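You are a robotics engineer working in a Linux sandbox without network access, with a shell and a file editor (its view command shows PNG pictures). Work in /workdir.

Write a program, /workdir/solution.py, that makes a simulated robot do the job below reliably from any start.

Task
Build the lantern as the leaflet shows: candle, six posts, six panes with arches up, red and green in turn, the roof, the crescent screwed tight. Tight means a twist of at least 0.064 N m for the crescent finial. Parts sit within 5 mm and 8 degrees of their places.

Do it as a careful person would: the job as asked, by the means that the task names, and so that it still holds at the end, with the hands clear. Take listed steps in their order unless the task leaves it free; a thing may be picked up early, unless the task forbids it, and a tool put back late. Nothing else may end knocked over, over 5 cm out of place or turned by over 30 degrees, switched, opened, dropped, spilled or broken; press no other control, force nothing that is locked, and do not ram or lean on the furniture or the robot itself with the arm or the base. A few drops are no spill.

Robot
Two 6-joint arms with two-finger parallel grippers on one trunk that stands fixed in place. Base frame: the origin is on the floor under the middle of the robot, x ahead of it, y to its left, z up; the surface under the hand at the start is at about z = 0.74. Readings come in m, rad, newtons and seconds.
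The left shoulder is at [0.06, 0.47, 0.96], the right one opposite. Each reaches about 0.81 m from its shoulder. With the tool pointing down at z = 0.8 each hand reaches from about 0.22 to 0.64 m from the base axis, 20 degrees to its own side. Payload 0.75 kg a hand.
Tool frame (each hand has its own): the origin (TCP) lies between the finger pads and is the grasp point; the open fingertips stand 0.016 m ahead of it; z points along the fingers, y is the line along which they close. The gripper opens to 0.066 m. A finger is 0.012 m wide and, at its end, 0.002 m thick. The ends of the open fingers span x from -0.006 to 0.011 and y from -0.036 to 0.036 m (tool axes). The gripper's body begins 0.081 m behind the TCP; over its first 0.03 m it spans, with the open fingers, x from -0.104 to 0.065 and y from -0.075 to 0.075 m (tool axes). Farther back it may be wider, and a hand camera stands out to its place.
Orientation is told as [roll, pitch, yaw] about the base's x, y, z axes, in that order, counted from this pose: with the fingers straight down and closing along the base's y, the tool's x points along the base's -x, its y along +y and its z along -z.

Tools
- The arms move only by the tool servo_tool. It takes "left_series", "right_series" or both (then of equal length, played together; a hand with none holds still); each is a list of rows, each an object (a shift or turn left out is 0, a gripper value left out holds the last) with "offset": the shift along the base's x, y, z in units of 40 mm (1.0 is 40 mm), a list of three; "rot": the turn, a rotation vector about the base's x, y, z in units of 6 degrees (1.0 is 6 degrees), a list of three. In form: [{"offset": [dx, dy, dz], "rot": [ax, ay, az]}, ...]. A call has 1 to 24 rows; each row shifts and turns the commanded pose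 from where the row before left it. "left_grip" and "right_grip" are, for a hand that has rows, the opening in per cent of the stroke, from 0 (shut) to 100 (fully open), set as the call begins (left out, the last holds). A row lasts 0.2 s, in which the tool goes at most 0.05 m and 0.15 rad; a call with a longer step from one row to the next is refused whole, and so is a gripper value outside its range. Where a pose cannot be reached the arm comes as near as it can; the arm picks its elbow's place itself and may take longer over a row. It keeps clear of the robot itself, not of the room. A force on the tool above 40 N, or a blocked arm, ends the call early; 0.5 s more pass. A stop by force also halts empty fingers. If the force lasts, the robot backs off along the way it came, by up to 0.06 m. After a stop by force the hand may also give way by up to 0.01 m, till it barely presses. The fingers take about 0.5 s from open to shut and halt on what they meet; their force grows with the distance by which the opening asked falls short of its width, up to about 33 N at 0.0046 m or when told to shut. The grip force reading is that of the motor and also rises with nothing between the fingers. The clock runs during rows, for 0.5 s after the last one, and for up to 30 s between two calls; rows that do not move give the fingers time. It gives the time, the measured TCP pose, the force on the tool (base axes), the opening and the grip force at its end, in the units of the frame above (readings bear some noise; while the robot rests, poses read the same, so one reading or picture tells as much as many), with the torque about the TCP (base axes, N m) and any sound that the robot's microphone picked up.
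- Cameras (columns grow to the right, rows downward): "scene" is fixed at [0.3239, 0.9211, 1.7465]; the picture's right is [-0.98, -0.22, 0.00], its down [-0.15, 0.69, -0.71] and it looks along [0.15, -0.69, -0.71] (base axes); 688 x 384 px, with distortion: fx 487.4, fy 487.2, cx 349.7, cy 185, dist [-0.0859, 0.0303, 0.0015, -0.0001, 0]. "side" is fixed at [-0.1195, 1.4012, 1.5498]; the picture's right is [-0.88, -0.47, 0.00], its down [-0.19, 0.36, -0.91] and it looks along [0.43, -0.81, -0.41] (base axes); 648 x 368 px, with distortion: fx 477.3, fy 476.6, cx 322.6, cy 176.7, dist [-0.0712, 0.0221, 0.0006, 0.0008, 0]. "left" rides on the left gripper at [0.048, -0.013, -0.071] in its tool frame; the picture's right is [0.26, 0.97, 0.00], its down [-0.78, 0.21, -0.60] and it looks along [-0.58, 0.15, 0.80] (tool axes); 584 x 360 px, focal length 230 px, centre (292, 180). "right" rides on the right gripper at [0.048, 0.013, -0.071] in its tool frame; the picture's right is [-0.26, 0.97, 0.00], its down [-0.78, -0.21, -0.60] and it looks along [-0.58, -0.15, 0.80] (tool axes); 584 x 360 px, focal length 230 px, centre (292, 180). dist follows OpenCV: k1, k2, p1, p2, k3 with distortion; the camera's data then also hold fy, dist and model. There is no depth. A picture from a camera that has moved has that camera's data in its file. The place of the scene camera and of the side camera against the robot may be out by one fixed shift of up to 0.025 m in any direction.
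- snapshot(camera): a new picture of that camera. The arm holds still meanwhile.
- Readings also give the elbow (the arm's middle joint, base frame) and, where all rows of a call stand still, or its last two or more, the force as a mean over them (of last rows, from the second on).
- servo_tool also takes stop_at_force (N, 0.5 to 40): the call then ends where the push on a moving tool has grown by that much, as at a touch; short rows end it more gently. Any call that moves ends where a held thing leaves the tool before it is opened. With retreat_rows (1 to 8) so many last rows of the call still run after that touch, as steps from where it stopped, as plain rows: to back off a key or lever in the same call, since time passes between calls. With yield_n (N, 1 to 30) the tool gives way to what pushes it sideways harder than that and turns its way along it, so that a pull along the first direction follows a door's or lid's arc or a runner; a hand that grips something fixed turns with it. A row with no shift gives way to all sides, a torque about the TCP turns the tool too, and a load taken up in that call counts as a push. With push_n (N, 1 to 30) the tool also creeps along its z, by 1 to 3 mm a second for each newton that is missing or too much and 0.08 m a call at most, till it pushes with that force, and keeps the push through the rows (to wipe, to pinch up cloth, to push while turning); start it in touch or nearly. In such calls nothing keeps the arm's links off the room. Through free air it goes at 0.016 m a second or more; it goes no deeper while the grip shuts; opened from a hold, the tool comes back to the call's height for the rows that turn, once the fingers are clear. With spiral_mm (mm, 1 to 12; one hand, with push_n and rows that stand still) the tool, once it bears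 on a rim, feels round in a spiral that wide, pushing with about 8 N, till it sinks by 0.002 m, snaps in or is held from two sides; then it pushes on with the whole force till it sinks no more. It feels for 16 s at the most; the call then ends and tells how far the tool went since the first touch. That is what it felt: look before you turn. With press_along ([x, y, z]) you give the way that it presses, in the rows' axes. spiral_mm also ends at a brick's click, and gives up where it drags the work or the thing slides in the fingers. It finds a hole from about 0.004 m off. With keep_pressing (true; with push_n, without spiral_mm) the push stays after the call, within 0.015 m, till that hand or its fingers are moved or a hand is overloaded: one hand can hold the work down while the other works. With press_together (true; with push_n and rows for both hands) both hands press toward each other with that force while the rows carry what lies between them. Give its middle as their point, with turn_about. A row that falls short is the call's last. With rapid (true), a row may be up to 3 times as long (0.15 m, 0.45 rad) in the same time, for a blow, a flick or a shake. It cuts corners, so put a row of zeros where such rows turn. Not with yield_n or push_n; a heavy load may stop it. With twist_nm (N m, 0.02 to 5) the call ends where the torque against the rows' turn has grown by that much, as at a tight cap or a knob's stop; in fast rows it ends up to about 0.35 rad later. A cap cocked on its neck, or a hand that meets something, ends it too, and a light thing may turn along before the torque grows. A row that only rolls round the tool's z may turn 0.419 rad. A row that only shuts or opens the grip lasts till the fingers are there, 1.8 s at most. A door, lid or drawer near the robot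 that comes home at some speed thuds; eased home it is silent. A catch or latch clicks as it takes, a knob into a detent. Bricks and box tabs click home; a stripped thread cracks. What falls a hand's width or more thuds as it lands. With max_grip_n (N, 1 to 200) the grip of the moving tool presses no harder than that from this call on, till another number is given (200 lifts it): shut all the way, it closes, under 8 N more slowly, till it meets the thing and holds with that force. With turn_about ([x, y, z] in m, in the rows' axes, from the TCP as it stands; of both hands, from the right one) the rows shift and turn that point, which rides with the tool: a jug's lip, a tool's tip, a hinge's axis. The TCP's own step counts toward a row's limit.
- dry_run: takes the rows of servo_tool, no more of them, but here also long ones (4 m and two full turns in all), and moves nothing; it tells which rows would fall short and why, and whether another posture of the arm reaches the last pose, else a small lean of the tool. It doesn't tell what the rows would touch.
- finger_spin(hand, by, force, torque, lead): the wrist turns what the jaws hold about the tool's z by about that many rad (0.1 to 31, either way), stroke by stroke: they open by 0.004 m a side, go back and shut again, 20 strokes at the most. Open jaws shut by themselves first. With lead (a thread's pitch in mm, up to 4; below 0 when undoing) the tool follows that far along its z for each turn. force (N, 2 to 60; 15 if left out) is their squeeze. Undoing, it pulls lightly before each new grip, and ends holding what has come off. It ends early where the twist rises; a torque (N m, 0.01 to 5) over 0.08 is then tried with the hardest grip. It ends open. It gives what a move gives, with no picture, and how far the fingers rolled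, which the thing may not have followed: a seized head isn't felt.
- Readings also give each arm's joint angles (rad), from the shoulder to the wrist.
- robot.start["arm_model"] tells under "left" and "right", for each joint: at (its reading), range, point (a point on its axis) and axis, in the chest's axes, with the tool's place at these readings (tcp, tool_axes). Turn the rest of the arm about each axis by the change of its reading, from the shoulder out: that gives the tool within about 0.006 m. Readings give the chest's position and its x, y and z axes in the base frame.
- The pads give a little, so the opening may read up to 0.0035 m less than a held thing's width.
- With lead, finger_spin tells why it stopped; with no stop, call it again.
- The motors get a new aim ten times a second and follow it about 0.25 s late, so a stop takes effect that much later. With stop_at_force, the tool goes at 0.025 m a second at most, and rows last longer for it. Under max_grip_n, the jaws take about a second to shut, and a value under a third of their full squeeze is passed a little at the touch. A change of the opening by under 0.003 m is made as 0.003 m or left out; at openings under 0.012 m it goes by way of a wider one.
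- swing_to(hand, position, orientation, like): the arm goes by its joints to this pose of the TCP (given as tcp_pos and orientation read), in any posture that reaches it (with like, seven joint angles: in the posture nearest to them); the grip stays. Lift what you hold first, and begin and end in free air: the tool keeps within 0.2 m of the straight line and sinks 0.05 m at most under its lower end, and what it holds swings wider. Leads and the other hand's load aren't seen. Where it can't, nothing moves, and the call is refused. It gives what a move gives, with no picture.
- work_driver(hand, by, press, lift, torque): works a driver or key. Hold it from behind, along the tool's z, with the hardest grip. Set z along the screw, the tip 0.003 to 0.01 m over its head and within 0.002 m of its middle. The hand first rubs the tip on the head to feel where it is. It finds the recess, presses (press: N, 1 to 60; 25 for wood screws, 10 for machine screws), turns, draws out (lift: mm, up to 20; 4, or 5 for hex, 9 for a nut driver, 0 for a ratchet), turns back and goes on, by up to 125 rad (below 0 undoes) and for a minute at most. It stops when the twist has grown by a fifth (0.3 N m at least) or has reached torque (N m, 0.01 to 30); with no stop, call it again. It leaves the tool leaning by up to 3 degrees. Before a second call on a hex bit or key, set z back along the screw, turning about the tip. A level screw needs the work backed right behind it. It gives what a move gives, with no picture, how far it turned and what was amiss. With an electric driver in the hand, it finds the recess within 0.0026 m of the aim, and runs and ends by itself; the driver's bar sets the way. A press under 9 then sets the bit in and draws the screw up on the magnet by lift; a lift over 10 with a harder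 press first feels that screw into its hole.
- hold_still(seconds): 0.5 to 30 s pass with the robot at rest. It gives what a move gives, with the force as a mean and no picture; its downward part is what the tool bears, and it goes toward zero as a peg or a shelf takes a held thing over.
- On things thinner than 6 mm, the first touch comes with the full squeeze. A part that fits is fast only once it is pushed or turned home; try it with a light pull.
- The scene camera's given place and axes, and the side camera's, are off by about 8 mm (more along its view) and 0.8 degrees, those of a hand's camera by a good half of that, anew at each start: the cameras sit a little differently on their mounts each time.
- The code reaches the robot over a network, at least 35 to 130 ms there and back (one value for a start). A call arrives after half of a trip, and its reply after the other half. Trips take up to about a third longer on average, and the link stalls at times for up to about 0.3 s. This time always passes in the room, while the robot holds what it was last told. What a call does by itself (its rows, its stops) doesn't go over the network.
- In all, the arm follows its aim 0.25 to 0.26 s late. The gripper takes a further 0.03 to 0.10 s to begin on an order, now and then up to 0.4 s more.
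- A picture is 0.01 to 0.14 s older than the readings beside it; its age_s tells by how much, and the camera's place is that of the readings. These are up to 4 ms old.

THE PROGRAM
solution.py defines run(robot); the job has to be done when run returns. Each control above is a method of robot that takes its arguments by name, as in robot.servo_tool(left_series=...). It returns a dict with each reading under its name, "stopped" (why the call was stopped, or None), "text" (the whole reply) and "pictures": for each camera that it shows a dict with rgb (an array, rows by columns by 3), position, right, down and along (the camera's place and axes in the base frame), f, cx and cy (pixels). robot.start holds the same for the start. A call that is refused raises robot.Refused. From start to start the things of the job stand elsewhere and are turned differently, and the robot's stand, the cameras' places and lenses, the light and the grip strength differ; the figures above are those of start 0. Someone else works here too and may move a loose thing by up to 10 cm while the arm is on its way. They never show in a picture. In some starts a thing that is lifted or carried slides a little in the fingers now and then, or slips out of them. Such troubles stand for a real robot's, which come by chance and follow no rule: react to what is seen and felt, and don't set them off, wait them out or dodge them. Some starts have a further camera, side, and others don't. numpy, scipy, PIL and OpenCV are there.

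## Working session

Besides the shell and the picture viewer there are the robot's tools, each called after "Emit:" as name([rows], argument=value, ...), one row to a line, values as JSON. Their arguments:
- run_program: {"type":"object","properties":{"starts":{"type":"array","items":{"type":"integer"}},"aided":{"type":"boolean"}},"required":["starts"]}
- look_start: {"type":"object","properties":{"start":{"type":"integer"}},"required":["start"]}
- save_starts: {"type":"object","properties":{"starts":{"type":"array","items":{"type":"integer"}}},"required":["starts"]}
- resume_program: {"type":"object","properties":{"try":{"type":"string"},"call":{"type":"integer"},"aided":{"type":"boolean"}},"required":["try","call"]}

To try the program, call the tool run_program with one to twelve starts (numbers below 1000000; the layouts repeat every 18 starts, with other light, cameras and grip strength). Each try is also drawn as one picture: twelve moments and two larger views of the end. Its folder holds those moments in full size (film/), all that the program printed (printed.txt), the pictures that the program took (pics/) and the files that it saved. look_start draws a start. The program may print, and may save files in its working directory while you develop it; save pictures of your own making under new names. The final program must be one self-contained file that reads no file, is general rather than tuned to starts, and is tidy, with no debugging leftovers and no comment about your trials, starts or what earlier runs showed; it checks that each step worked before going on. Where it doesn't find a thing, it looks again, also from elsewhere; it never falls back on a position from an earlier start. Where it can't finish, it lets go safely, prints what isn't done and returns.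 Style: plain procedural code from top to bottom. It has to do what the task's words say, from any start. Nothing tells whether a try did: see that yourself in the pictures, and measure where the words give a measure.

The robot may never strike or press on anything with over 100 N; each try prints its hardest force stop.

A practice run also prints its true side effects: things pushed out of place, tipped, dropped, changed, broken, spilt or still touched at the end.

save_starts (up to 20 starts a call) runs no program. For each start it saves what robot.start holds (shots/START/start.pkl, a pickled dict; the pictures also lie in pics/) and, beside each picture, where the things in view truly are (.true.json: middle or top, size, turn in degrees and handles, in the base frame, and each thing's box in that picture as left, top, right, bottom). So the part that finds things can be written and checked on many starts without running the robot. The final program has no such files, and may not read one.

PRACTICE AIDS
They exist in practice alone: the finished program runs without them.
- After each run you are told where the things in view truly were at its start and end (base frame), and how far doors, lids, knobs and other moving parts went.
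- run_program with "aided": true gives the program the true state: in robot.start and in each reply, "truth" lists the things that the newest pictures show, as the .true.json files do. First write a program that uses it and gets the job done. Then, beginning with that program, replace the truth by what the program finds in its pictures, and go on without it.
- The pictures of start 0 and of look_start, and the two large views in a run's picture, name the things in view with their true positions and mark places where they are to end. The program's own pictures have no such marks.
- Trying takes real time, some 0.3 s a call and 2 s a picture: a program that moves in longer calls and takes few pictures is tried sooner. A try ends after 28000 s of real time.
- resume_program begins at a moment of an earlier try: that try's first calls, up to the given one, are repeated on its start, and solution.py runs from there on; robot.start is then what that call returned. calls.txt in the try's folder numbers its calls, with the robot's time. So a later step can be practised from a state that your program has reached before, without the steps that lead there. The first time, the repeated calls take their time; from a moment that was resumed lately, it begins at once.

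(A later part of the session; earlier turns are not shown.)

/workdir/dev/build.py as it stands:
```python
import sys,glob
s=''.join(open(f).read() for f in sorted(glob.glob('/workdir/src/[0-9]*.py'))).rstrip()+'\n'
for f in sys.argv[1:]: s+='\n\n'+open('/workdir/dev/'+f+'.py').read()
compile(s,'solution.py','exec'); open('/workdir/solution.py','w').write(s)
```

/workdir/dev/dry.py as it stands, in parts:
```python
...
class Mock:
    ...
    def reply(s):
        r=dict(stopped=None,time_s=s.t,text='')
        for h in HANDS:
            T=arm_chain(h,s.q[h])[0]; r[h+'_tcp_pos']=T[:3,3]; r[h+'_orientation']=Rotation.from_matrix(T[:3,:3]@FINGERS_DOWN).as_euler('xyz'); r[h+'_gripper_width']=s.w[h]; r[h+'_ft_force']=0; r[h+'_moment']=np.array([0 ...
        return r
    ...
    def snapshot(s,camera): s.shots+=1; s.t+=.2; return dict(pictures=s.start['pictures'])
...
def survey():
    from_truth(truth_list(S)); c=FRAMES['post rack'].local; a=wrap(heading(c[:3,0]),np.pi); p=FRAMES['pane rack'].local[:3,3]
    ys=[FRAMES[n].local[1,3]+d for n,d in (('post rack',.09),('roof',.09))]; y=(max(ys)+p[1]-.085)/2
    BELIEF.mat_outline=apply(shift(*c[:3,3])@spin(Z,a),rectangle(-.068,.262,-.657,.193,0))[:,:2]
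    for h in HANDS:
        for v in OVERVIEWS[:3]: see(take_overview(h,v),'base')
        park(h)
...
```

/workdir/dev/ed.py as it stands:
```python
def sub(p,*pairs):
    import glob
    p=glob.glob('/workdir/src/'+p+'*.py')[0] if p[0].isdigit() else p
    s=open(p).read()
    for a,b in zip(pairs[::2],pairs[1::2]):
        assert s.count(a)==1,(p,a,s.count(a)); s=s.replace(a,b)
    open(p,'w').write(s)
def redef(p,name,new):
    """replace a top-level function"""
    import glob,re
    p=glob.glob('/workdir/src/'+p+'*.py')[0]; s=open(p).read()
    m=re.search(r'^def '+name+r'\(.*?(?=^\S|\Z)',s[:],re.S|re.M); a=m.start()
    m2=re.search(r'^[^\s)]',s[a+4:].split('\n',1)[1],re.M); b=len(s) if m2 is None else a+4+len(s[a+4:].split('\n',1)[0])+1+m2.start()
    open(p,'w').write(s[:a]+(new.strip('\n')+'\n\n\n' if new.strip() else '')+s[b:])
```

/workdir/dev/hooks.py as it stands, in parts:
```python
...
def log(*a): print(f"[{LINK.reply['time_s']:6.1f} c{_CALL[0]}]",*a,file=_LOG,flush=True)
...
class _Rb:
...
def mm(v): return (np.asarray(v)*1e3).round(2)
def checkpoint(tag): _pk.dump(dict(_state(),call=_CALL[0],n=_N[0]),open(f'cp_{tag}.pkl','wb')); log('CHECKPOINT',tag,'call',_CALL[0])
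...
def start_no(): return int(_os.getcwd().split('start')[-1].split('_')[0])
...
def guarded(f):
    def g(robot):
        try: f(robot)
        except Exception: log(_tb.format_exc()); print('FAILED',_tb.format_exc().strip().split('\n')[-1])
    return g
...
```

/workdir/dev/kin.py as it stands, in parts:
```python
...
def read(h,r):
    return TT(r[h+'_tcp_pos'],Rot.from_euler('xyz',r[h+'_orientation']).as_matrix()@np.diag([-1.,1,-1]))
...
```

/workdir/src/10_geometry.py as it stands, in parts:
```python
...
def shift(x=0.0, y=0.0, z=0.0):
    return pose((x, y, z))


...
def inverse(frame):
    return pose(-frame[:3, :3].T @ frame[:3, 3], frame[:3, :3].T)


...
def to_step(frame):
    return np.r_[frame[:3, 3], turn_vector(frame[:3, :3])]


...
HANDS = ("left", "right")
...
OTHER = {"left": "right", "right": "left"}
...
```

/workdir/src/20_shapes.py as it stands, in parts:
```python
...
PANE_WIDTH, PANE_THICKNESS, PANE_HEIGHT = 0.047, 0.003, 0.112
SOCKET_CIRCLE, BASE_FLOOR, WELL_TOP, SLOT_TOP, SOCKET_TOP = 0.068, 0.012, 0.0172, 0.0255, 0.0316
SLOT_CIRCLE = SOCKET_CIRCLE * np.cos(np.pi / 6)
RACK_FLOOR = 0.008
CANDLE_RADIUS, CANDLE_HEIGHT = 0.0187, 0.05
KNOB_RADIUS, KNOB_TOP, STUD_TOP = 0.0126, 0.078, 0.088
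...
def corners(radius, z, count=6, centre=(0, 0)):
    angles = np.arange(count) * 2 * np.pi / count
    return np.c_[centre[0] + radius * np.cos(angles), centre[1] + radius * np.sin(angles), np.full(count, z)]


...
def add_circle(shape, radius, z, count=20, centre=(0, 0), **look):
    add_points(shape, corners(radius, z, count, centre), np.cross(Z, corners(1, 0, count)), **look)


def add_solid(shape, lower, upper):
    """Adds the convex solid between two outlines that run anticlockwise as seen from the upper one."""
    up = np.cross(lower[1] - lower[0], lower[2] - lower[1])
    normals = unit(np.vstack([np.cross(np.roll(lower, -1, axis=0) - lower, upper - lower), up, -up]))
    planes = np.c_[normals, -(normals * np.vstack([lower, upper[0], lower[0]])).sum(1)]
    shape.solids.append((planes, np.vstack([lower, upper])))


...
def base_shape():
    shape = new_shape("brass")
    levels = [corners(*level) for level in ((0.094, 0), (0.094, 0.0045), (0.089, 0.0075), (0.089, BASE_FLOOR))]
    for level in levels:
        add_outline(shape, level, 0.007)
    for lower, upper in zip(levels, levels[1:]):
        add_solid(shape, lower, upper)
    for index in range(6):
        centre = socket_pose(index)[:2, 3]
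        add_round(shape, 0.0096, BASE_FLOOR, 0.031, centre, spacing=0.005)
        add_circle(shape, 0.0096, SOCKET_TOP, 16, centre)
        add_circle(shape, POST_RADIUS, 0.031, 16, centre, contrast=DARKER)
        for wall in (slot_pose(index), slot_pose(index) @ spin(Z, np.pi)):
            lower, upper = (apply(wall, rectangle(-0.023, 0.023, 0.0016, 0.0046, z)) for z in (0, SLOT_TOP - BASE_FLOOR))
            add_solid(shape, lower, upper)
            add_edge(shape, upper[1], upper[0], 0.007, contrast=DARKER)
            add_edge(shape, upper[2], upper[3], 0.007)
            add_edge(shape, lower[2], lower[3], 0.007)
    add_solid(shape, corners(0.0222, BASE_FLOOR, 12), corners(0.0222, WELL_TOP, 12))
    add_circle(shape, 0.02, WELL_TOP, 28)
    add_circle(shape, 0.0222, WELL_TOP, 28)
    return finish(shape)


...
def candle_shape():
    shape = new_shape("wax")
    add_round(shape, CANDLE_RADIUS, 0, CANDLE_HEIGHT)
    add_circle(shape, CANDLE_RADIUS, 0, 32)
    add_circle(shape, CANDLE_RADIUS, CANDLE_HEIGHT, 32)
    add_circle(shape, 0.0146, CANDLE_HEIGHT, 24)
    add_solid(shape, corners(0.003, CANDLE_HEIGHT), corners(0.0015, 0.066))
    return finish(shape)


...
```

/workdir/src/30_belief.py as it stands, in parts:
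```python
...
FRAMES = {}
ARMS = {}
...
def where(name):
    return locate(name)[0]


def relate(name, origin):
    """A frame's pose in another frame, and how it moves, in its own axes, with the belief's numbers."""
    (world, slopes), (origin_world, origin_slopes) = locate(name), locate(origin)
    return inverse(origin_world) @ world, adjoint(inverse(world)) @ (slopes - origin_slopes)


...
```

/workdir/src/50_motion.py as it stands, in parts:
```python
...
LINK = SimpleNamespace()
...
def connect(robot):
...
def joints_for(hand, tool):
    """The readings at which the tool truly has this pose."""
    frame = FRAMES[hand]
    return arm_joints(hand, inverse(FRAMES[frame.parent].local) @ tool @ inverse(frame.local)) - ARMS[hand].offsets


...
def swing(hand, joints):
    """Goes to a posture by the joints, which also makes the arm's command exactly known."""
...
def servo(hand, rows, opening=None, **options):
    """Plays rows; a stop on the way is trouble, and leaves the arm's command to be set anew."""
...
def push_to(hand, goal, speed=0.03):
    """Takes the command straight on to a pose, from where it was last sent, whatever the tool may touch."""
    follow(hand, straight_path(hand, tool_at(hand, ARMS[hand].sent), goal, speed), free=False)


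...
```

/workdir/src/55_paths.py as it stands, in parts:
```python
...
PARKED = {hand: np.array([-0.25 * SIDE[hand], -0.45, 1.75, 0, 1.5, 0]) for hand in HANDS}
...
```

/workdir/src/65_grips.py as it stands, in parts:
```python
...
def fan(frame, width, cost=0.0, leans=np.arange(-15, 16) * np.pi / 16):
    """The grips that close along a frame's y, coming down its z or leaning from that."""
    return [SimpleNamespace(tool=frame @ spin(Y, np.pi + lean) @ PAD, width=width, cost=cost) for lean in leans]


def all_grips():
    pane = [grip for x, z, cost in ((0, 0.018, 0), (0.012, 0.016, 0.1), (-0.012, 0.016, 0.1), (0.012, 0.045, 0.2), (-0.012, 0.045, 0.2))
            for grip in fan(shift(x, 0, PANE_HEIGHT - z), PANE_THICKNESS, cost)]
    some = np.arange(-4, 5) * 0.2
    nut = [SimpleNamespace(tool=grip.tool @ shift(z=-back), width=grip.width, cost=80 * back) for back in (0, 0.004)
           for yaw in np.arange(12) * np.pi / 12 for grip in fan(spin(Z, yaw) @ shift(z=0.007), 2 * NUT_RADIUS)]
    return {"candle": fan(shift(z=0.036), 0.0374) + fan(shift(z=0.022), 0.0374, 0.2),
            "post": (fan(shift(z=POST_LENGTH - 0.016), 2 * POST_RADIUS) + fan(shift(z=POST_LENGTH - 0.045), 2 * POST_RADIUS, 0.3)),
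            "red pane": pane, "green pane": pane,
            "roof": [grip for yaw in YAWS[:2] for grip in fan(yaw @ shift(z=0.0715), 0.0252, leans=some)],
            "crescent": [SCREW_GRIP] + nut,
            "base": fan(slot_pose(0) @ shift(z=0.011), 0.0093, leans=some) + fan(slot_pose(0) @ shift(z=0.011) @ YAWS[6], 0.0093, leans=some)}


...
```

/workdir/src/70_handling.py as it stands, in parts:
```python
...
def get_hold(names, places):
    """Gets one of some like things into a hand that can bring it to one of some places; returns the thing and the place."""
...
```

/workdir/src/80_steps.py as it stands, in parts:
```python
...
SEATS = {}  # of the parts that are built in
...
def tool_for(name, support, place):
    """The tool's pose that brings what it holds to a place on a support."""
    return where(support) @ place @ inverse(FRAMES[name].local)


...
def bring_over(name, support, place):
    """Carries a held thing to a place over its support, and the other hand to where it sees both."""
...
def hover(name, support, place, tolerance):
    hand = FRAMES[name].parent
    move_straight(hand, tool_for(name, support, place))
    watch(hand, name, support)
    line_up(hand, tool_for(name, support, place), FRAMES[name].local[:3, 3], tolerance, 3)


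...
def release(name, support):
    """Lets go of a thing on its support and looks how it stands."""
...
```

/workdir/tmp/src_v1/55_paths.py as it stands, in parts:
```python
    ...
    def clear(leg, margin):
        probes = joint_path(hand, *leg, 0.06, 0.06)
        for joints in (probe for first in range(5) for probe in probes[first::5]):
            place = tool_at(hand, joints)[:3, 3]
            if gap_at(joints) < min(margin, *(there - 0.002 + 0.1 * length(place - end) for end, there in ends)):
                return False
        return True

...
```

View /tmp/s.png

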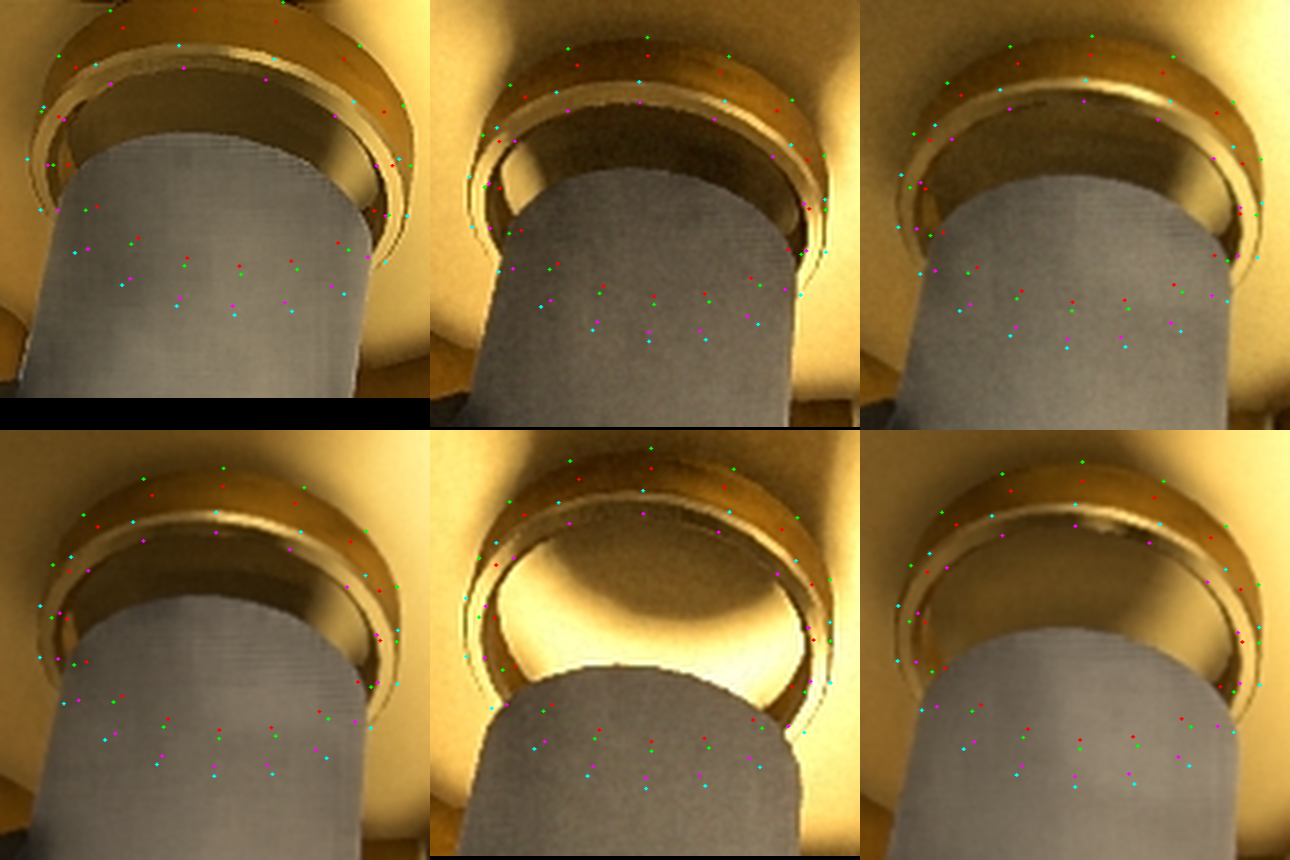

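```bash
cd /workdir; python3 - <<'EOF'
exec(open('dev/ed.py').read())
sub('20','0.068, 0.012, 0.0172, 0.0255, 0.0316','0.068, 0.012, 0.0187, 0.0255, 0.0316',
 'CANDLE_RADIUS, CANDLE_HEIGHT = 0.0187, 0.05','CANDLE_RADIUS, CANDLE_HEIGHT = 0.019, 0.0467',
 '''    add_solid(shape, corners(0.0222, BASE_FLOOR, 12), corners(0.0222, WELL_TOP, 12))
    add_circle(shape, 0.02, WELL_TOP, 28)
    add_circle(shape, 0.0222, WELL_TOP, 28)
''','''    add_solid(shape, corners(0.0228, BASE_FLOOR, 12), corners(0.0228, WELL_TOP, 12))
    add_circle(shape, 0.0206, WELL_TOP, 28)
    add_circle(shape, 0.023, WELL_TOP, 28)
    add_circle(shape, 0.0228, BASE_FLOOR, 28)
''',
'''    add_circle(shape, CANDLE_RADIUS, CANDLE_HEIGHT, 32)
    add_circle(shape, 0.0146, CANDLE_HEIGHT, 24)
    add_solid(shape, corners(0.003, CANDLE_HEIGHT), corners(0.0015, 0.066))
''','''    add_circle(shape, 0.0185, CANDLE_HEIGHT, 32)
    add_circle(shape, 0.0148, CANDLE_HEIGHT, 24)
    add_solid(shape, corners(0.004, CANDLE_HEIGHT), corners(0.0025, 0.066))
''')
sub('65','fan(shift(z=0.036), 0.0374) + fan(shift(z=0.022), 0.0374, 0.2)','fan(shift(z=0.032), 2 * CANDLE_RADIUS) + fan(shift(z=0.02), 2 * CANDLE_RADIUS, 0.2)')
EOF
cat > dev/e17.py <<'EOF'
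def run(robot):
    connect(_Rb(robot)); SEATS.clear(); mode=start_no()//18
    for hand in HANDS: swing(hand,PARKED[hand])
    survey(); seat=shift(z=BASE_FLOOR); name,goal=get_hold(['candle'],[where('base')@seat]); hand=FRAMES[name].parent; goal=inverse(where('base'))@goal
    log('mode',mode,'lean',np.arccos(-tool_for(name,'base',goal)[2,2]),joints_for(hand,tool_for(name,'base',goal)))
    bring_over(name,'base',shift(z=.025)@goal); hover(name,'base',shift(z=.012)@goal,.0004)
    def rec(t):
        LINK.robot.snapshot(camera=OTHER[hand]); L=LINK.robot.truth; c=[x for x in L if 'candle' in x['name']][0]; b=[x for x in L if 'base' in x['name']][0]
        z=(c['centre'][2]-.797)*1e3
        log(t,mm(where('base')[:3,:3]@(relate(name,'base')[0]-goal)[:3,3]),mm(to_step(inverse(goal)@relate(name,'base')[0]))[3:5],LINK.reply[hand+'_ft_force'],'true',mm(np.array(c['centre'])-b['centre']+(0,0,-.029)),c['tilt'])
        return z
    rec('hover'); checkpoint('hover')
    for z in (.006,.002,-.001): push_to(hand,tool_for(name,'base',shift(z=z)@goal)); t=rec(f'z {z}')
    if t>1.5:
        if mode==2:
            for r in (.001,.002,.003,.004):
                for a in np.arange(4)*np.pi/2:
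                    push_to(hand,tool_for(name,'base',shift(r*np.cos(a),r*np.sin(a),-.002)@goal)); t=rec(f'  r {r} a {a:.1f}')
                if t<1.5: break
        else:
            for n in (6,12,20,30):
                o=dict(spiral_mm=3) if mode==3 else {}
                try: servo(hand,[{}]*8,push_n=n,press_along=[0,0,-1],**o)
                except Trouble as e: log('T',e)
                log(LINK.reply['text'][:300].replace('\n',' | ')); t=rec(f'push {n}')
                if t<1.5: break
            swing(hand,ARMS[hand].joints+ARMS[hand].sag)
    release(name,'base'); rec('released'); checkpoint('candle')
run=guarded(run)
EOF
python3 dev/build.py hooks e17
```

```text
(no output)
```

Emit:
run_program(starts=[36,39,41,54,57,59,72,75,77], aided=true)

```text
start 36: the program ran to its end; ended at 105 s after 70 calls; force stops 0; side effects: none; picture: runs/035_start36/film.png
truly, at the start (base frame, m): lantern base middle [0.56, 0.064, 0.768], turned -80.0 degrees; battery candle middle [0.387, 0.159, 0.785], turned -122.0 degrees; brass post middle [0.406, 0.338, 0.817], turned -91.0 degrees; red pane middle [0.435, -0.15, 0.816], turned -91.0 degrees; brass post middle [0.405, 0.278, 0.817], turned -91.0 degrees; green pane middle [0.51, -0.15, 0.816], turned -91.0 degrees; brass post middle [0.405, 0.218, 0.817], turned -91.0 degrees; red pane middle [0.585, -0.151, 0.816], turned -91.0 degrees; brass post middle [0.466, 0.338, 0.817], turned -91.0 degrees; green pane middle [0.434, -0.235, 0.816], turned -91.0 degrees; brass post middle [0.465, 0.278, 0.817], turned -91.0 degrees; red pane middle [0.509, -0.235, 0.816], turned -91.0 degrees; brass post middle [0.465, 0.218, 0.817], turned -91.0 degrees; green pane middle [0.584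, -0.236, 0.816], turned -91.0 degrees; lantern roof middle [0.611, 0.302, 0.796], turned 69.0 degrees; crescent finial middle [0.411, -0.042, 0.761], turned -140.0 degrees
truly, at the end (base frame, m): lantern base middle [0.561, 0.064, 0.768], turned -80.0 degrees; battery candle middle [0.56, 0.064, 0.798], turned 154.0 degrees; brass post middle [0.406, 0.338, 0.817], turned -91.0 degrees; red pane middle [0.435, -0.15, 0.816], turned -91.0 degrees; brass post middle [0.405, 0.278, 0.817], turned -91.0 degrees; green pane middle [0.51, -0.15, 0.816], turned -91.0 degrees; brass post middle [0.405, 0.218, 0.817], turned -91.0 degrees; red pane middle [0.585, -0.151, 0.816], turned -91.0 degrees; brass post middle [0.466, 0.338, 0.817], turned -91.0 degrees; green pane middle [0.434, -0.235, 0.816], turned -91.0 degrees; brass post middle [0.465, 0.278, 0.817], turned -91.0 degrees; red pane middle [0.509, -0.235, 0.816], turned -91.0 degrees; brass post middle [0.465, 0.218, 0.817], turned -91.0 degrees; green pane middle [0.584, -0.236, 0.816], turned -91.0 degrees; lantern roof middle [0.611, 0.302, 0.796], turned 69.0 degrees; crescent finial middle [0.411, -0.042, 0.761], turned -140.0 degrees

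start 39: the program ran to its end; ended at 109 s after 72 calls; force stops 0; side effects: none; picture: runs/035_start39/film.png
truly, at the start (base frame, m): lantern base middle [0.483, -0.008, 0.768], turned -91.0 degrees; battery candle middle [0.309, 0.049, 0.785], turned 37.0 degrees; brass post middle [0.311, 0.285, 0.817], turned -91.0 degrees; red pane middle [0.339, -0.203, 0.816], turned -91.0 degrees; brass post middle [0.311, 0.225, 0.817], turned -91.0 degrees; green pane middle [0.414, -0.204, 0.816], turned -91.0 degrees; brass post middle [0.31, 0.165, 0.817], turned -91.0 degrees; red pane middle [0.489, -0.205, 0.816], turned -91.0 degrees; brass post middle [0.371, 0.284, 0.817], turned -91.0 degrees; green pane middle [0.338, -0.288, 0.816], turned -91.0 degrees; brass post middle [0.371, 0.224, 0.817], turned -91.0 degrees; red pane middle [0.413, -0.289, 0.816], turned -91.0 degrees; brass post middle [0.37, 0.164, 0.817], turned -91.0 degrees; green pane middle [0.488, -0.29, 0.816], turned -91.0 degrees; lantern roof middle [0.544, 0.173, 0.796], turned -180.0 degrees; crescent finial middle [0.412, -0.135, 0.761], turned 14.0 degrees
truly, at the end (base frame, m): lantern base middle [0.483, -0.007, 0.768], turned -91.0 degrees; battery candle middle [0.483, -0.008, 0.797], turned -53.0 degrees; brass post middle [0.311, 0.285, 0.817], turned -91.0 degrees; red pane middle [0.339, -0.203, 0.816], turned -91.0 degrees; brass post middle [0.311, 0.225, 0.817], turned -91.0 degrees; green pane middle [0.414, -0.204, 0.816], turned -91.0 degrees; brass post middle [0.31, 0.165, 0.817], turned -91.0 degrees; red pane middle [0.489, -0.205, 0.816], turned -91.0 degrees; brass post middle [0.371, 0.284, 0.817], turned -91.0 degrees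; green pane middle [0.338, -0.288, 0.816], turned -91.0 degrees; brass post middle [0.371, 0.224, 0.817], turned -91.0 degrees; red pane middle [0.413, -0.289, 0.816], turned -91.0 degrees; brass post middle [0.37, 0.164, 0.817], turned -91.0 degrees; green pane middle [0.488, -0.29, 0.816], turned -91.0 degrees; lantern roof middle [0.544, 0.173, 0.796], turned -180.0 degrees; crescent finial middle [0.412, -0.135, 0.761], turned 14.0 degrees

start 41: the program ran to its end; ended at 106 s after 69 calls; force stops 0; side effects: none; picture: runs/035_start41/film.png
truly, at the start (base frame, m): lantern base middle [0.528, 0.005, 0.768], turned -177.0 degrees; battery candle middle [0.381, 0.125, 0.785], turned 152.0 degrees; brass post middle [0.345, 0.34, 0.817], turned -90.0 degrees; red pane middle [0.378, -0.148, 0.816], turned -90.0 degrees; brass post middle [0.345, 0.28, 0.817], turned -90.0 degrees; green pane middle [0.453, -0.148, 0.816], turned -90.0 degrees; brass post middle [0.345, 0.22, 0.817], turned -90.0 degrees; red pane middle [0.528, -0.147, 0.816], turned -90.0 degrees; brass post middle [0.405, 0.34, 0.817], turned -90.0 degrees; green pane middle [0.378, -0.233, 0.816], turned -90.0 degrees; brass post middle [0.405, 0.28, 0.817], turned -90.0 degrees; red pane middle [0.453, -0.233, 0.816], turned -90.0 degrees; brass post middle [0.405, 0.22, 0.817], turned -90.0 degrees; green pane middle [0.528, -0.232, 0.816], turned -90.0 degrees; lantern roof middle [0.547, 0.25, 0.796], turned 97.0 degrees; crescent finial middle [0.351, -0.035, 0.761], turned 48.0 degrees
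truly, at the end (base frame, m): lantern base middle [0.528, 0.005, 0.768], turned -177.0 degrees; battery candle middle [0.528, 0.005, 0.797], turned 50.0 degrees; brass post middle [0.345, 0.34, 0.817], turned -90.0 degrees; red pane middle [0.378, -0.147, 0.816], turned -90.0 degrees; brass post middle [0.345, 0.28, 0.817], turned -90.0 degrees; green pane middle [0.453, -0.147, 0.816], turned -90.0 degrees; brass post middle [0.345, 0.22, 0.817], turned -90.0 degrees; red pane middle [0.528, -0.147, 0.816], turned -90.0 degrees; brass post middle [0.405, 0.34, 0.817], turned -90.0 degrees; green pane middle [0.378, -0.232, 0.816], turned -90.0 degrees; brass post middle [0.405, 0.28, 0.817], turned -90.0 degrees; red pane middle [0.453, -0.232, 0.816], turned -90.0 degrees; brass post middle [0.405, 0.22, 0.817], turned -90.0 degrees; green pane middle [0.528, -0.232, 0.816], turned -90.0 degrees; lantern roof middle [0.547, 0.25, 0.796], turned 97.0 degrees; crescent finial middle [0.351, -0.035, 0.761], turned 48.0 degrees

start 54: the program ran to its end; ended at 127 s after 66 calls; force stops 0; side effects: none; picture: runs/035_start54/film.png
truly, at the start (base frame, m): lantern base middle [0.56, 0.064, 0.768], turned -80.0 degrees; battery candle middle [0.387, 0.159, 0.785], turned -122.0 degrees; brass post middle [0.406, 0.338, 0.817], turned -91.0 degrees; red pane middle [0.435, -0.15, 0.816], turned -91.0 degrees; brass post middle [0.405, 0.278, 0.817], turned -91.0 degrees; green pane middle [0.51, -0.15, 0.816], turned -91.0 degrees; brass post middle [0.405, 0.218, 0.817], turned -91.0 degrees; red pane middle [0.585, -0.151, 0.816], turned -91.0 degrees; brass post middle [0.466, 0.338, 0.817], turned -91.0 degrees; green pane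 middle [0.434, -0.235, 0.816], turned -91.0 degrees; brass post middle [0.465, 0.278, 0.817], turned -91.0 degrees; red pane middle [0.509, -0.235, 0.816], turned -91.0 degrees; brass post middle [0.465, 0.218, 0.817], turned -91.0 degrees; green pane middle [0.584, -0.236, 0.816], turned -91.0 degrees; lantern roof middle [0.611, 0.302, 0.796], turned 69.0 degrees; crescent finial middle [0.411, -0.042, 0.761], turned -140.0 degrees
truly, at the end (base frame, m): lantern base middle [0.561, 0.064, 0.768], turned -80.0 degrees; battery candle middle [0.561, 0.064, 0.797], turned 146.0 degrees; brass post middle [0.406, 0.338, 0.817], turned -91.0 degrees; red pane middle [0.435, -0.15, 0.816], turned -91.0 degrees; brass post middle [0.405, 0.278, 0.817], turned -91.0 degrees; green pane middle [0.51, -0.15, 0.816], turned -91.0 degrees; brass post middle [0.405, 0.218, 0.817], turned -91.0 degrees; red pane middle [0.585, -0.151, 0.816], turned -91.0 degrees; brass post middle [0.466, 0.338, 0.817], turned -91.0 degrees; green pane middle [0.434, -0.235, 0.816], turned -91.0 degrees; brass post middle [0.465, 0.278, 0.817], turned -91.0 degrees; red pane middle [0.509, -0.235, 0.816], turned -91.0 degrees; brass post middle [0.465, 0.218, 0.817], turned -91.0 degrees; green pane middle [0.584, -0.236, 0.816], turned -91.0 degrees; lantern roof middle [0.611, 0.302, 0.796], turned 69.0 degrees; crescent finial middle [0.411, -0.042, 0.761], turned -140.0 degrees

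start 57: the program ran to its end; ended at 50 s after 27 calls; force stops 0; side effects: none; picture: runs/035_start57/film.png
truly, at the start (base frame, m): lantern base middle [0.483, -0.008, 0.768], turned -91.0 degrees; battery candle middle [0.309, 0.048, 0.785], turned 37.0 degrees; brass post middle [0.312, 0.284, 0.817], turned -91.0 degrees; red pane middle [0.339, -0.203, 0.816], turned -91.0 degrees; brass post middle [0.311, 0.224, 0.817], turned -91.0 degrees; green pane middle [0.414, -0.204, 0.816], turned -91.0 degrees; brass post middle [0.31, 0.164, 0.817], turned -91.0 degrees; red pane middle [0.489, -0.205, 0.816], turned -91.0 degrees; brass post middle [0.372, 0.284, 0.817], turned -91.0 degrees; green pane middle [0.338, -0.288, 0.816], turned -91.0 degrees; brass post middle [0.371, 0.224, 0.817], turned -91.0 degrees; red pane middle [0.413, -0.289, 0.816], turned -91.0 degrees; brass post middle [0.37, 0.164, 0.817], turned -91.0 degrees; green pane middle [0.488, -0.29, 0.816], turned -91.0 degrees; lantern roof middle [0.544, 0.173, 0.796], turned -180.0 degrees; crescent finial middle [0.412, -0.135, 0.761], turned 14.0 degrees
truly, at the end (base frame, m): lantern base middle [0.483, -0.008, 0.768], turned -91.0 degrees; battery candle middle [0.309, 0.048, 0.785], turned 37.0 degrees; brass post middle [0.312, 0.284, 0.817], turned -91.0 degrees; red pane middle [0.339, -0.203, 0.816], turned -91.0 degrees; brass post middle [0.311, 0.224, 0.817], turned -91.0 degrees; green pane middle [0.414, -0.204, 0.816], turned -91.0 degrees; brass post middle [0.31, 0.164, 0.817], turned -91.0 degrees; red pane middle [0.489, -0.205, 0.816], turned -91.0 degrees; brass post middle [0.372, 0.284, 0.817], turned -91.0 degrees; green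 pane middle [0.338, -0.288, 0.816], turned -91.0 degrees; brass post middle [0.371, 0.224, 0.817], turned -91.0 degrees; red pane middle [0.413, -0.289, 0.816], turned -91.0 degrees; brass post middle [0.37, 0.164, 0.817], turned -91.0 degrees; green pane middle [0.488, -0.29, 0.816], turned -91.0 degrees; lantern roof middle [0.544, 0.173, 0.796], turned -180.0 degrees; crescent finial middle [0.412, -0.135, 0.761], turned 14.0 degrees
FAILED <run_path>.Trouble: the left hand's camera does not find the base

start 59: the program ran to its end; ended at 117 s after 64 calls; force stops 0; side effects: none; picture: runs/035_start59/film.png
truly, at the start (base frame, m): lantern base middle [0.528, 0.005, 0.768], turned -177.0 degrees; battery candle middle [0.381, 0.125, 0.785], turned 152.0 degrees; brass post middle [0.345, 0.34, 0.817], turned -90.0 degrees; red pane middle [0.378, -0.148, 0.816], turned -90.0 degrees; brass post middle [0.345, 0.28, 0.817], turned -90.0 degrees; green pane middle [0.453, -0.148, 0.816], turned -90.0 degrees; brass post middle [0.345, 0.22, 0.817], turned -90.0 degrees; red pane middle [0.528, -0.147, 0.816], turned -90.0 degrees; brass post middle [0.405, 0.34, 0.817], turned -90.0 degrees; green pane middle [0.378, -0.233, 0.816], turned -90.0 degrees; brass post middle [0.405, 0.28, 0.817], turned -90.0 degrees; red pane middle [0.453, -0.233, 0.816], turned -90.0 degrees; brass post middle [0.405, 0.22, 0.817], turned -90.0 degrees; green pane middle [0.528, -0.232, 0.816], turned -90.0 degrees; lantern roof middle [0.547, 0.25, 0.796], turned 97.0 degrees; crescent finial middle [0.351, -0.035, 0.761], turned 48.0 degrees
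truly, at the end (base frame, m): lantern base middle [0.528, 0.005, 0.768], turned -177.0 degrees; battery candle middle [0.529, 0.005, 0.797], turned 39.0 degrees; brass post middle [0.345, 0.34, 0.817], turned -90.0 degrees; red pane middle [0.378, -0.148, 0.816], turned -90.0 degrees; brass post middle [0.345, 0.28, 0.817], turned -90.0 degrees; green pane middle [0.453, -0.147, 0.816], turned -90.0 degrees; brass post middle [0.345, 0.22, 0.817], turned -90.0 degrees; red pane middle [0.528, -0.147, 0.816], turned -90.0 degrees; brass post middle [0.405, 0.34, 0.817], turned -90.0 degrees; green pane middle [0.378, -0.233, 0.816], turned -90.0 degrees; brass post middle [0.405, 0.28, 0.817], turned -90.0 degrees; red pane middle [0.453, -0.232, 0.816], turned -90.0 degrees; brass post middle [0.405, 0.22, 0.817], turned -90.0 degrees; green pane middle [0.528, -0.232, 0.816], turned -90.0 degrees; lantern roof middle [0.547, 0.25, 0.796], turned 97.0 degrees; crescent finial middle [0.351, -0.035, 0.761], turned 48.0 degrees

start 72: the program ran to its end; ended at 99 s after 64 calls; force stops 0; side effects: none; picture: runs/035_start72/film.png
truly, at the start (base frame, m): lantern base middle [0.56, 0.064, 0.768], turned -80.0 degrees; battery candle middle [0.387, 0.159, 0.785], turned -122.0 degrees; brass post middle [0.406, 0.338, 0.817], turned -91.0 degrees; red pane middle [0.435, -0.15, 0.816], turned -91.0 degrees; brass post middle [0.406, 0.278, 0.817], turned -91.0 degrees; green pane middle [0.51, -0.15, 0.816], turned -91.0 degrees; brass post middle [0.405, 0.218, 0.817], turned -91.0 degrees; red pane middle [0.585, -0.151, 0.816], turned -91.0 degrees; brass post middle [0.466, 0.337, 0.817], turned -91.0 degrees; green pane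 middle [0.434, -0.235, 0.816], turned -91.0 degrees; brass post middle [0.466, 0.277, 0.817], turned -91.0 degrees; red pane middle [0.509, -0.235, 0.816], turned -91.0 degrees; brass post middle [0.465, 0.217, 0.817], turned -91.0 degrees; green pane middle [0.584, -0.236, 0.816], turned -91.0 degrees; lantern roof middle [0.611, 0.302, 0.796], turned 69.0 degrees; crescent finial middle [0.411, -0.042, 0.761], turned -140.0 degrees
truly, at the end (base frame, m): lantern base middle [0.561, 0.063, 0.768], turned -80.0 degrees; battery candle middle [0.562, 0.062, 0.798], turned 153.0 degrees; brass post middle [0.406, 0.338, 0.817], turned -91.0 degrees; red pane middle [0.435, -0.15, 0.816], turned -91.0 degrees; brass post middle [0.406, 0.278, 0.817], turned -91.0 degrees; green pane middle [0.51, -0.151, 0.816], turned -91.0 degrees; brass post middle [0.405, 0.218, 0.817], turned -91.0 degrees; red pane middle [0.585, -0.151, 0.816], turned -91.0 degrees; brass post middle [0.466, 0.337, 0.817], turned -91.0 degrees; green pane middle [0.434, -0.235, 0.816], turned -91.0 degrees; brass post middle [0.466, 0.277, 0.817], turned -91.0 degrees; red pane middle [0.509, -0.236, 0.816], turned -91.0 degrees; brass post middle [0.465, 0.217, 0.817], turned -91.0 degrees; green pane middle [0.584, -0.236, 0.816], turned -91.0 degrees; lantern roof middle [0.611, 0.302, 0.796], turned 69.0 degrees; crescent finial middle [0.411, -0.042, 0.761], turned -140.0 degrees

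start 75: the program ran to its end; ended at 103 s after 63 calls; force stops 0; side effects: none; picture: runs/035_start75/film.png
truly, at the start (base frame, m): lantern base middle [0.483, -0.008, 0.768], turned -91.0 degrees; battery candle middle [0.309, 0.049, 0.785], turned 37.0 degrees; brass post middle [0.311, 0.285, 0.817], turned -91.0 degrees; red pane middle [0.339, -0.203, 0.816], turned -91.0 degrees; brass post middle [0.311, 0.225, 0.817], turned -91.0 degrees; green pane middle [0.414, -0.204, 0.816], turned -91.0 degrees; brass post middle [0.31, 0.165, 0.817], turned -91.0 degrees; red pane middle [0.489, -0.205, 0.816], turned -91.0 degrees; brass post middle [0.371, 0.284, 0.817], turned -91.0 degrees; green pane middle [0.338, -0.288, 0.816], turned -91.0 degrees; brass post middle [0.371, 0.224, 0.817], turned -91.0 degrees; red pane middle [0.413, -0.289, 0.816], turned -91.0 degrees; brass post middle [0.37, 0.164, 0.817], turned -91.0 degrees; green pane middle [0.488, -0.29, 0.816], turned -91.0 degrees; lantern roof middle [0.544, 0.173, 0.796], turned -180.0 degrees; crescent finial middle [0.412, -0.135, 0.761], turned 14.0 degrees
truly, at the end (base frame, m): lantern base middle [0.483, -0.007, 0.768], turned -91.0 degrees; battery candle middle [0.483, -0.007, 0.797], turned -38.0 degrees; brass post middle [0.311, 0.285, 0.817], turned -91.0 degrees; red pane middle [0.339, -0.203, 0.816], turned -91.0 degrees; brass post middle [0.311, 0.225, 0.817], turned -91.0 degrees; green pane middle [0.414, -0.204, 0.816], turned -91.0 degrees; brass post middle [0.31, 0.165, 0.817], turned -91.0 degrees; red pane middle [0.489, -0.205, 0.816], turned -91.0 degrees; brass post middle [0.371, 0.284, 0.817], turned -91.0 degrees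; green pane middle [0.338, -0.288, 0.816], turned -91.0 degrees; brass post middle [0.371, 0.224, 0.817], turned -91.0 degrees; red pane middle [0.413, -0.289, 0.816], turned -91.0 degrees; brass post middle [0.37, 0.164, 0.817], turned -91.0 degrees; green pane middle [0.488, -0.29, 0.816], turned -91.0 degrees; lantern roof middle [0.544, 0.173, 0.796], turned -180.0 degrees; crescent finial middle [0.412, -0.135, 0.761], turned 14.0 degrees

start 77: the program ran to its end; ended at 113 s after 68 calls; force stops 0; side effects: none; picture: runs/035_start77/film.png
truly, at the start (base frame, m): lantern base middle [0.528, 0.005, 0.768], turned -177.0 degrees; battery candle middle [0.381, 0.125, 0.785], turned 152.0 degrees; brass post middle [0.345, 0.34, 0.817], turned -90.0 degrees; red pane middle [0.378, -0.148, 0.816], turned -90.0 degrees; brass post middle [0.345, 0.28, 0.817], turned -90.0 degrees; green pane middle [0.453, -0.148, 0.816], turned -90.0 degrees; brass post middle [0.345, 0.22, 0.817], turned -90.0 degrees; red pane middle [0.528, -0.147, 0.816], turned -90.0 degrees; brass post middle [0.405, 0.34, 0.817], turned -90.0 degrees; green pane middle [0.378, -0.233, 0.816], turned -90.0 degrees; brass post middle [0.405, 0.28, 0.817], turned -90.0 degrees; red pane middle [0.453, -0.233, 0.816], turned -90.0 degrees; brass post middle [0.405, 0.22, 0.817], turned -90.0 degrees; green pane middle [0.528, -0.232, 0.816], turned -90.0 degrees; lantern roof middle [0.547, 0.25, 0.796], turned 97.0 degrees; crescent finial middle [0.351, -0.035, 0.761], turned 48.0 degrees
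truly, at the end (base frame, m): lantern base middle [0.528, 0.005, 0.768], turned -177.0 degrees; battery candle middle [0.529, 0.004, 0.797], turned 35.0 degrees; brass post middle [0.345, 0.34, 0.817], turned -90.0 degrees; red pane middle [0.378, -0.148, 0.816], turned -90.0 degrees; brass post middle [0.345, 0.28, 0.817], turned -90.0 degrees; green pane middle [0.453, -0.148, 0.816], turned -90.0 degrees; brass post middle [0.345, 0.22, 0.817], turned -90.0 degrees; red pane middle [0.528, -0.148, 0.816], turned -90.0 degrees; brass post middle [0.405, 0.34, 0.817], turned -90.0 degrees; green pane middle [0.378, -0.233, 0.816], turned -90.0 degrees; brass post middle [0.405, 0.28, 0.817], turned -90.0 degrees; red pane middle [0.453, -0.233, 0.816], turned -90.0 degrees; brass post middle [0.405, 0.22, 0.817], turned -90.0 degrees; green pane middle [0.528, -0.233, 0.816], turned -90.0 degrees; lantern roof middle [0.547, 0.25, 0.796], turned 97.0 degrees; crescent finial middle [0.351, -0.035, 0.761], turned 48.0 degrees
```

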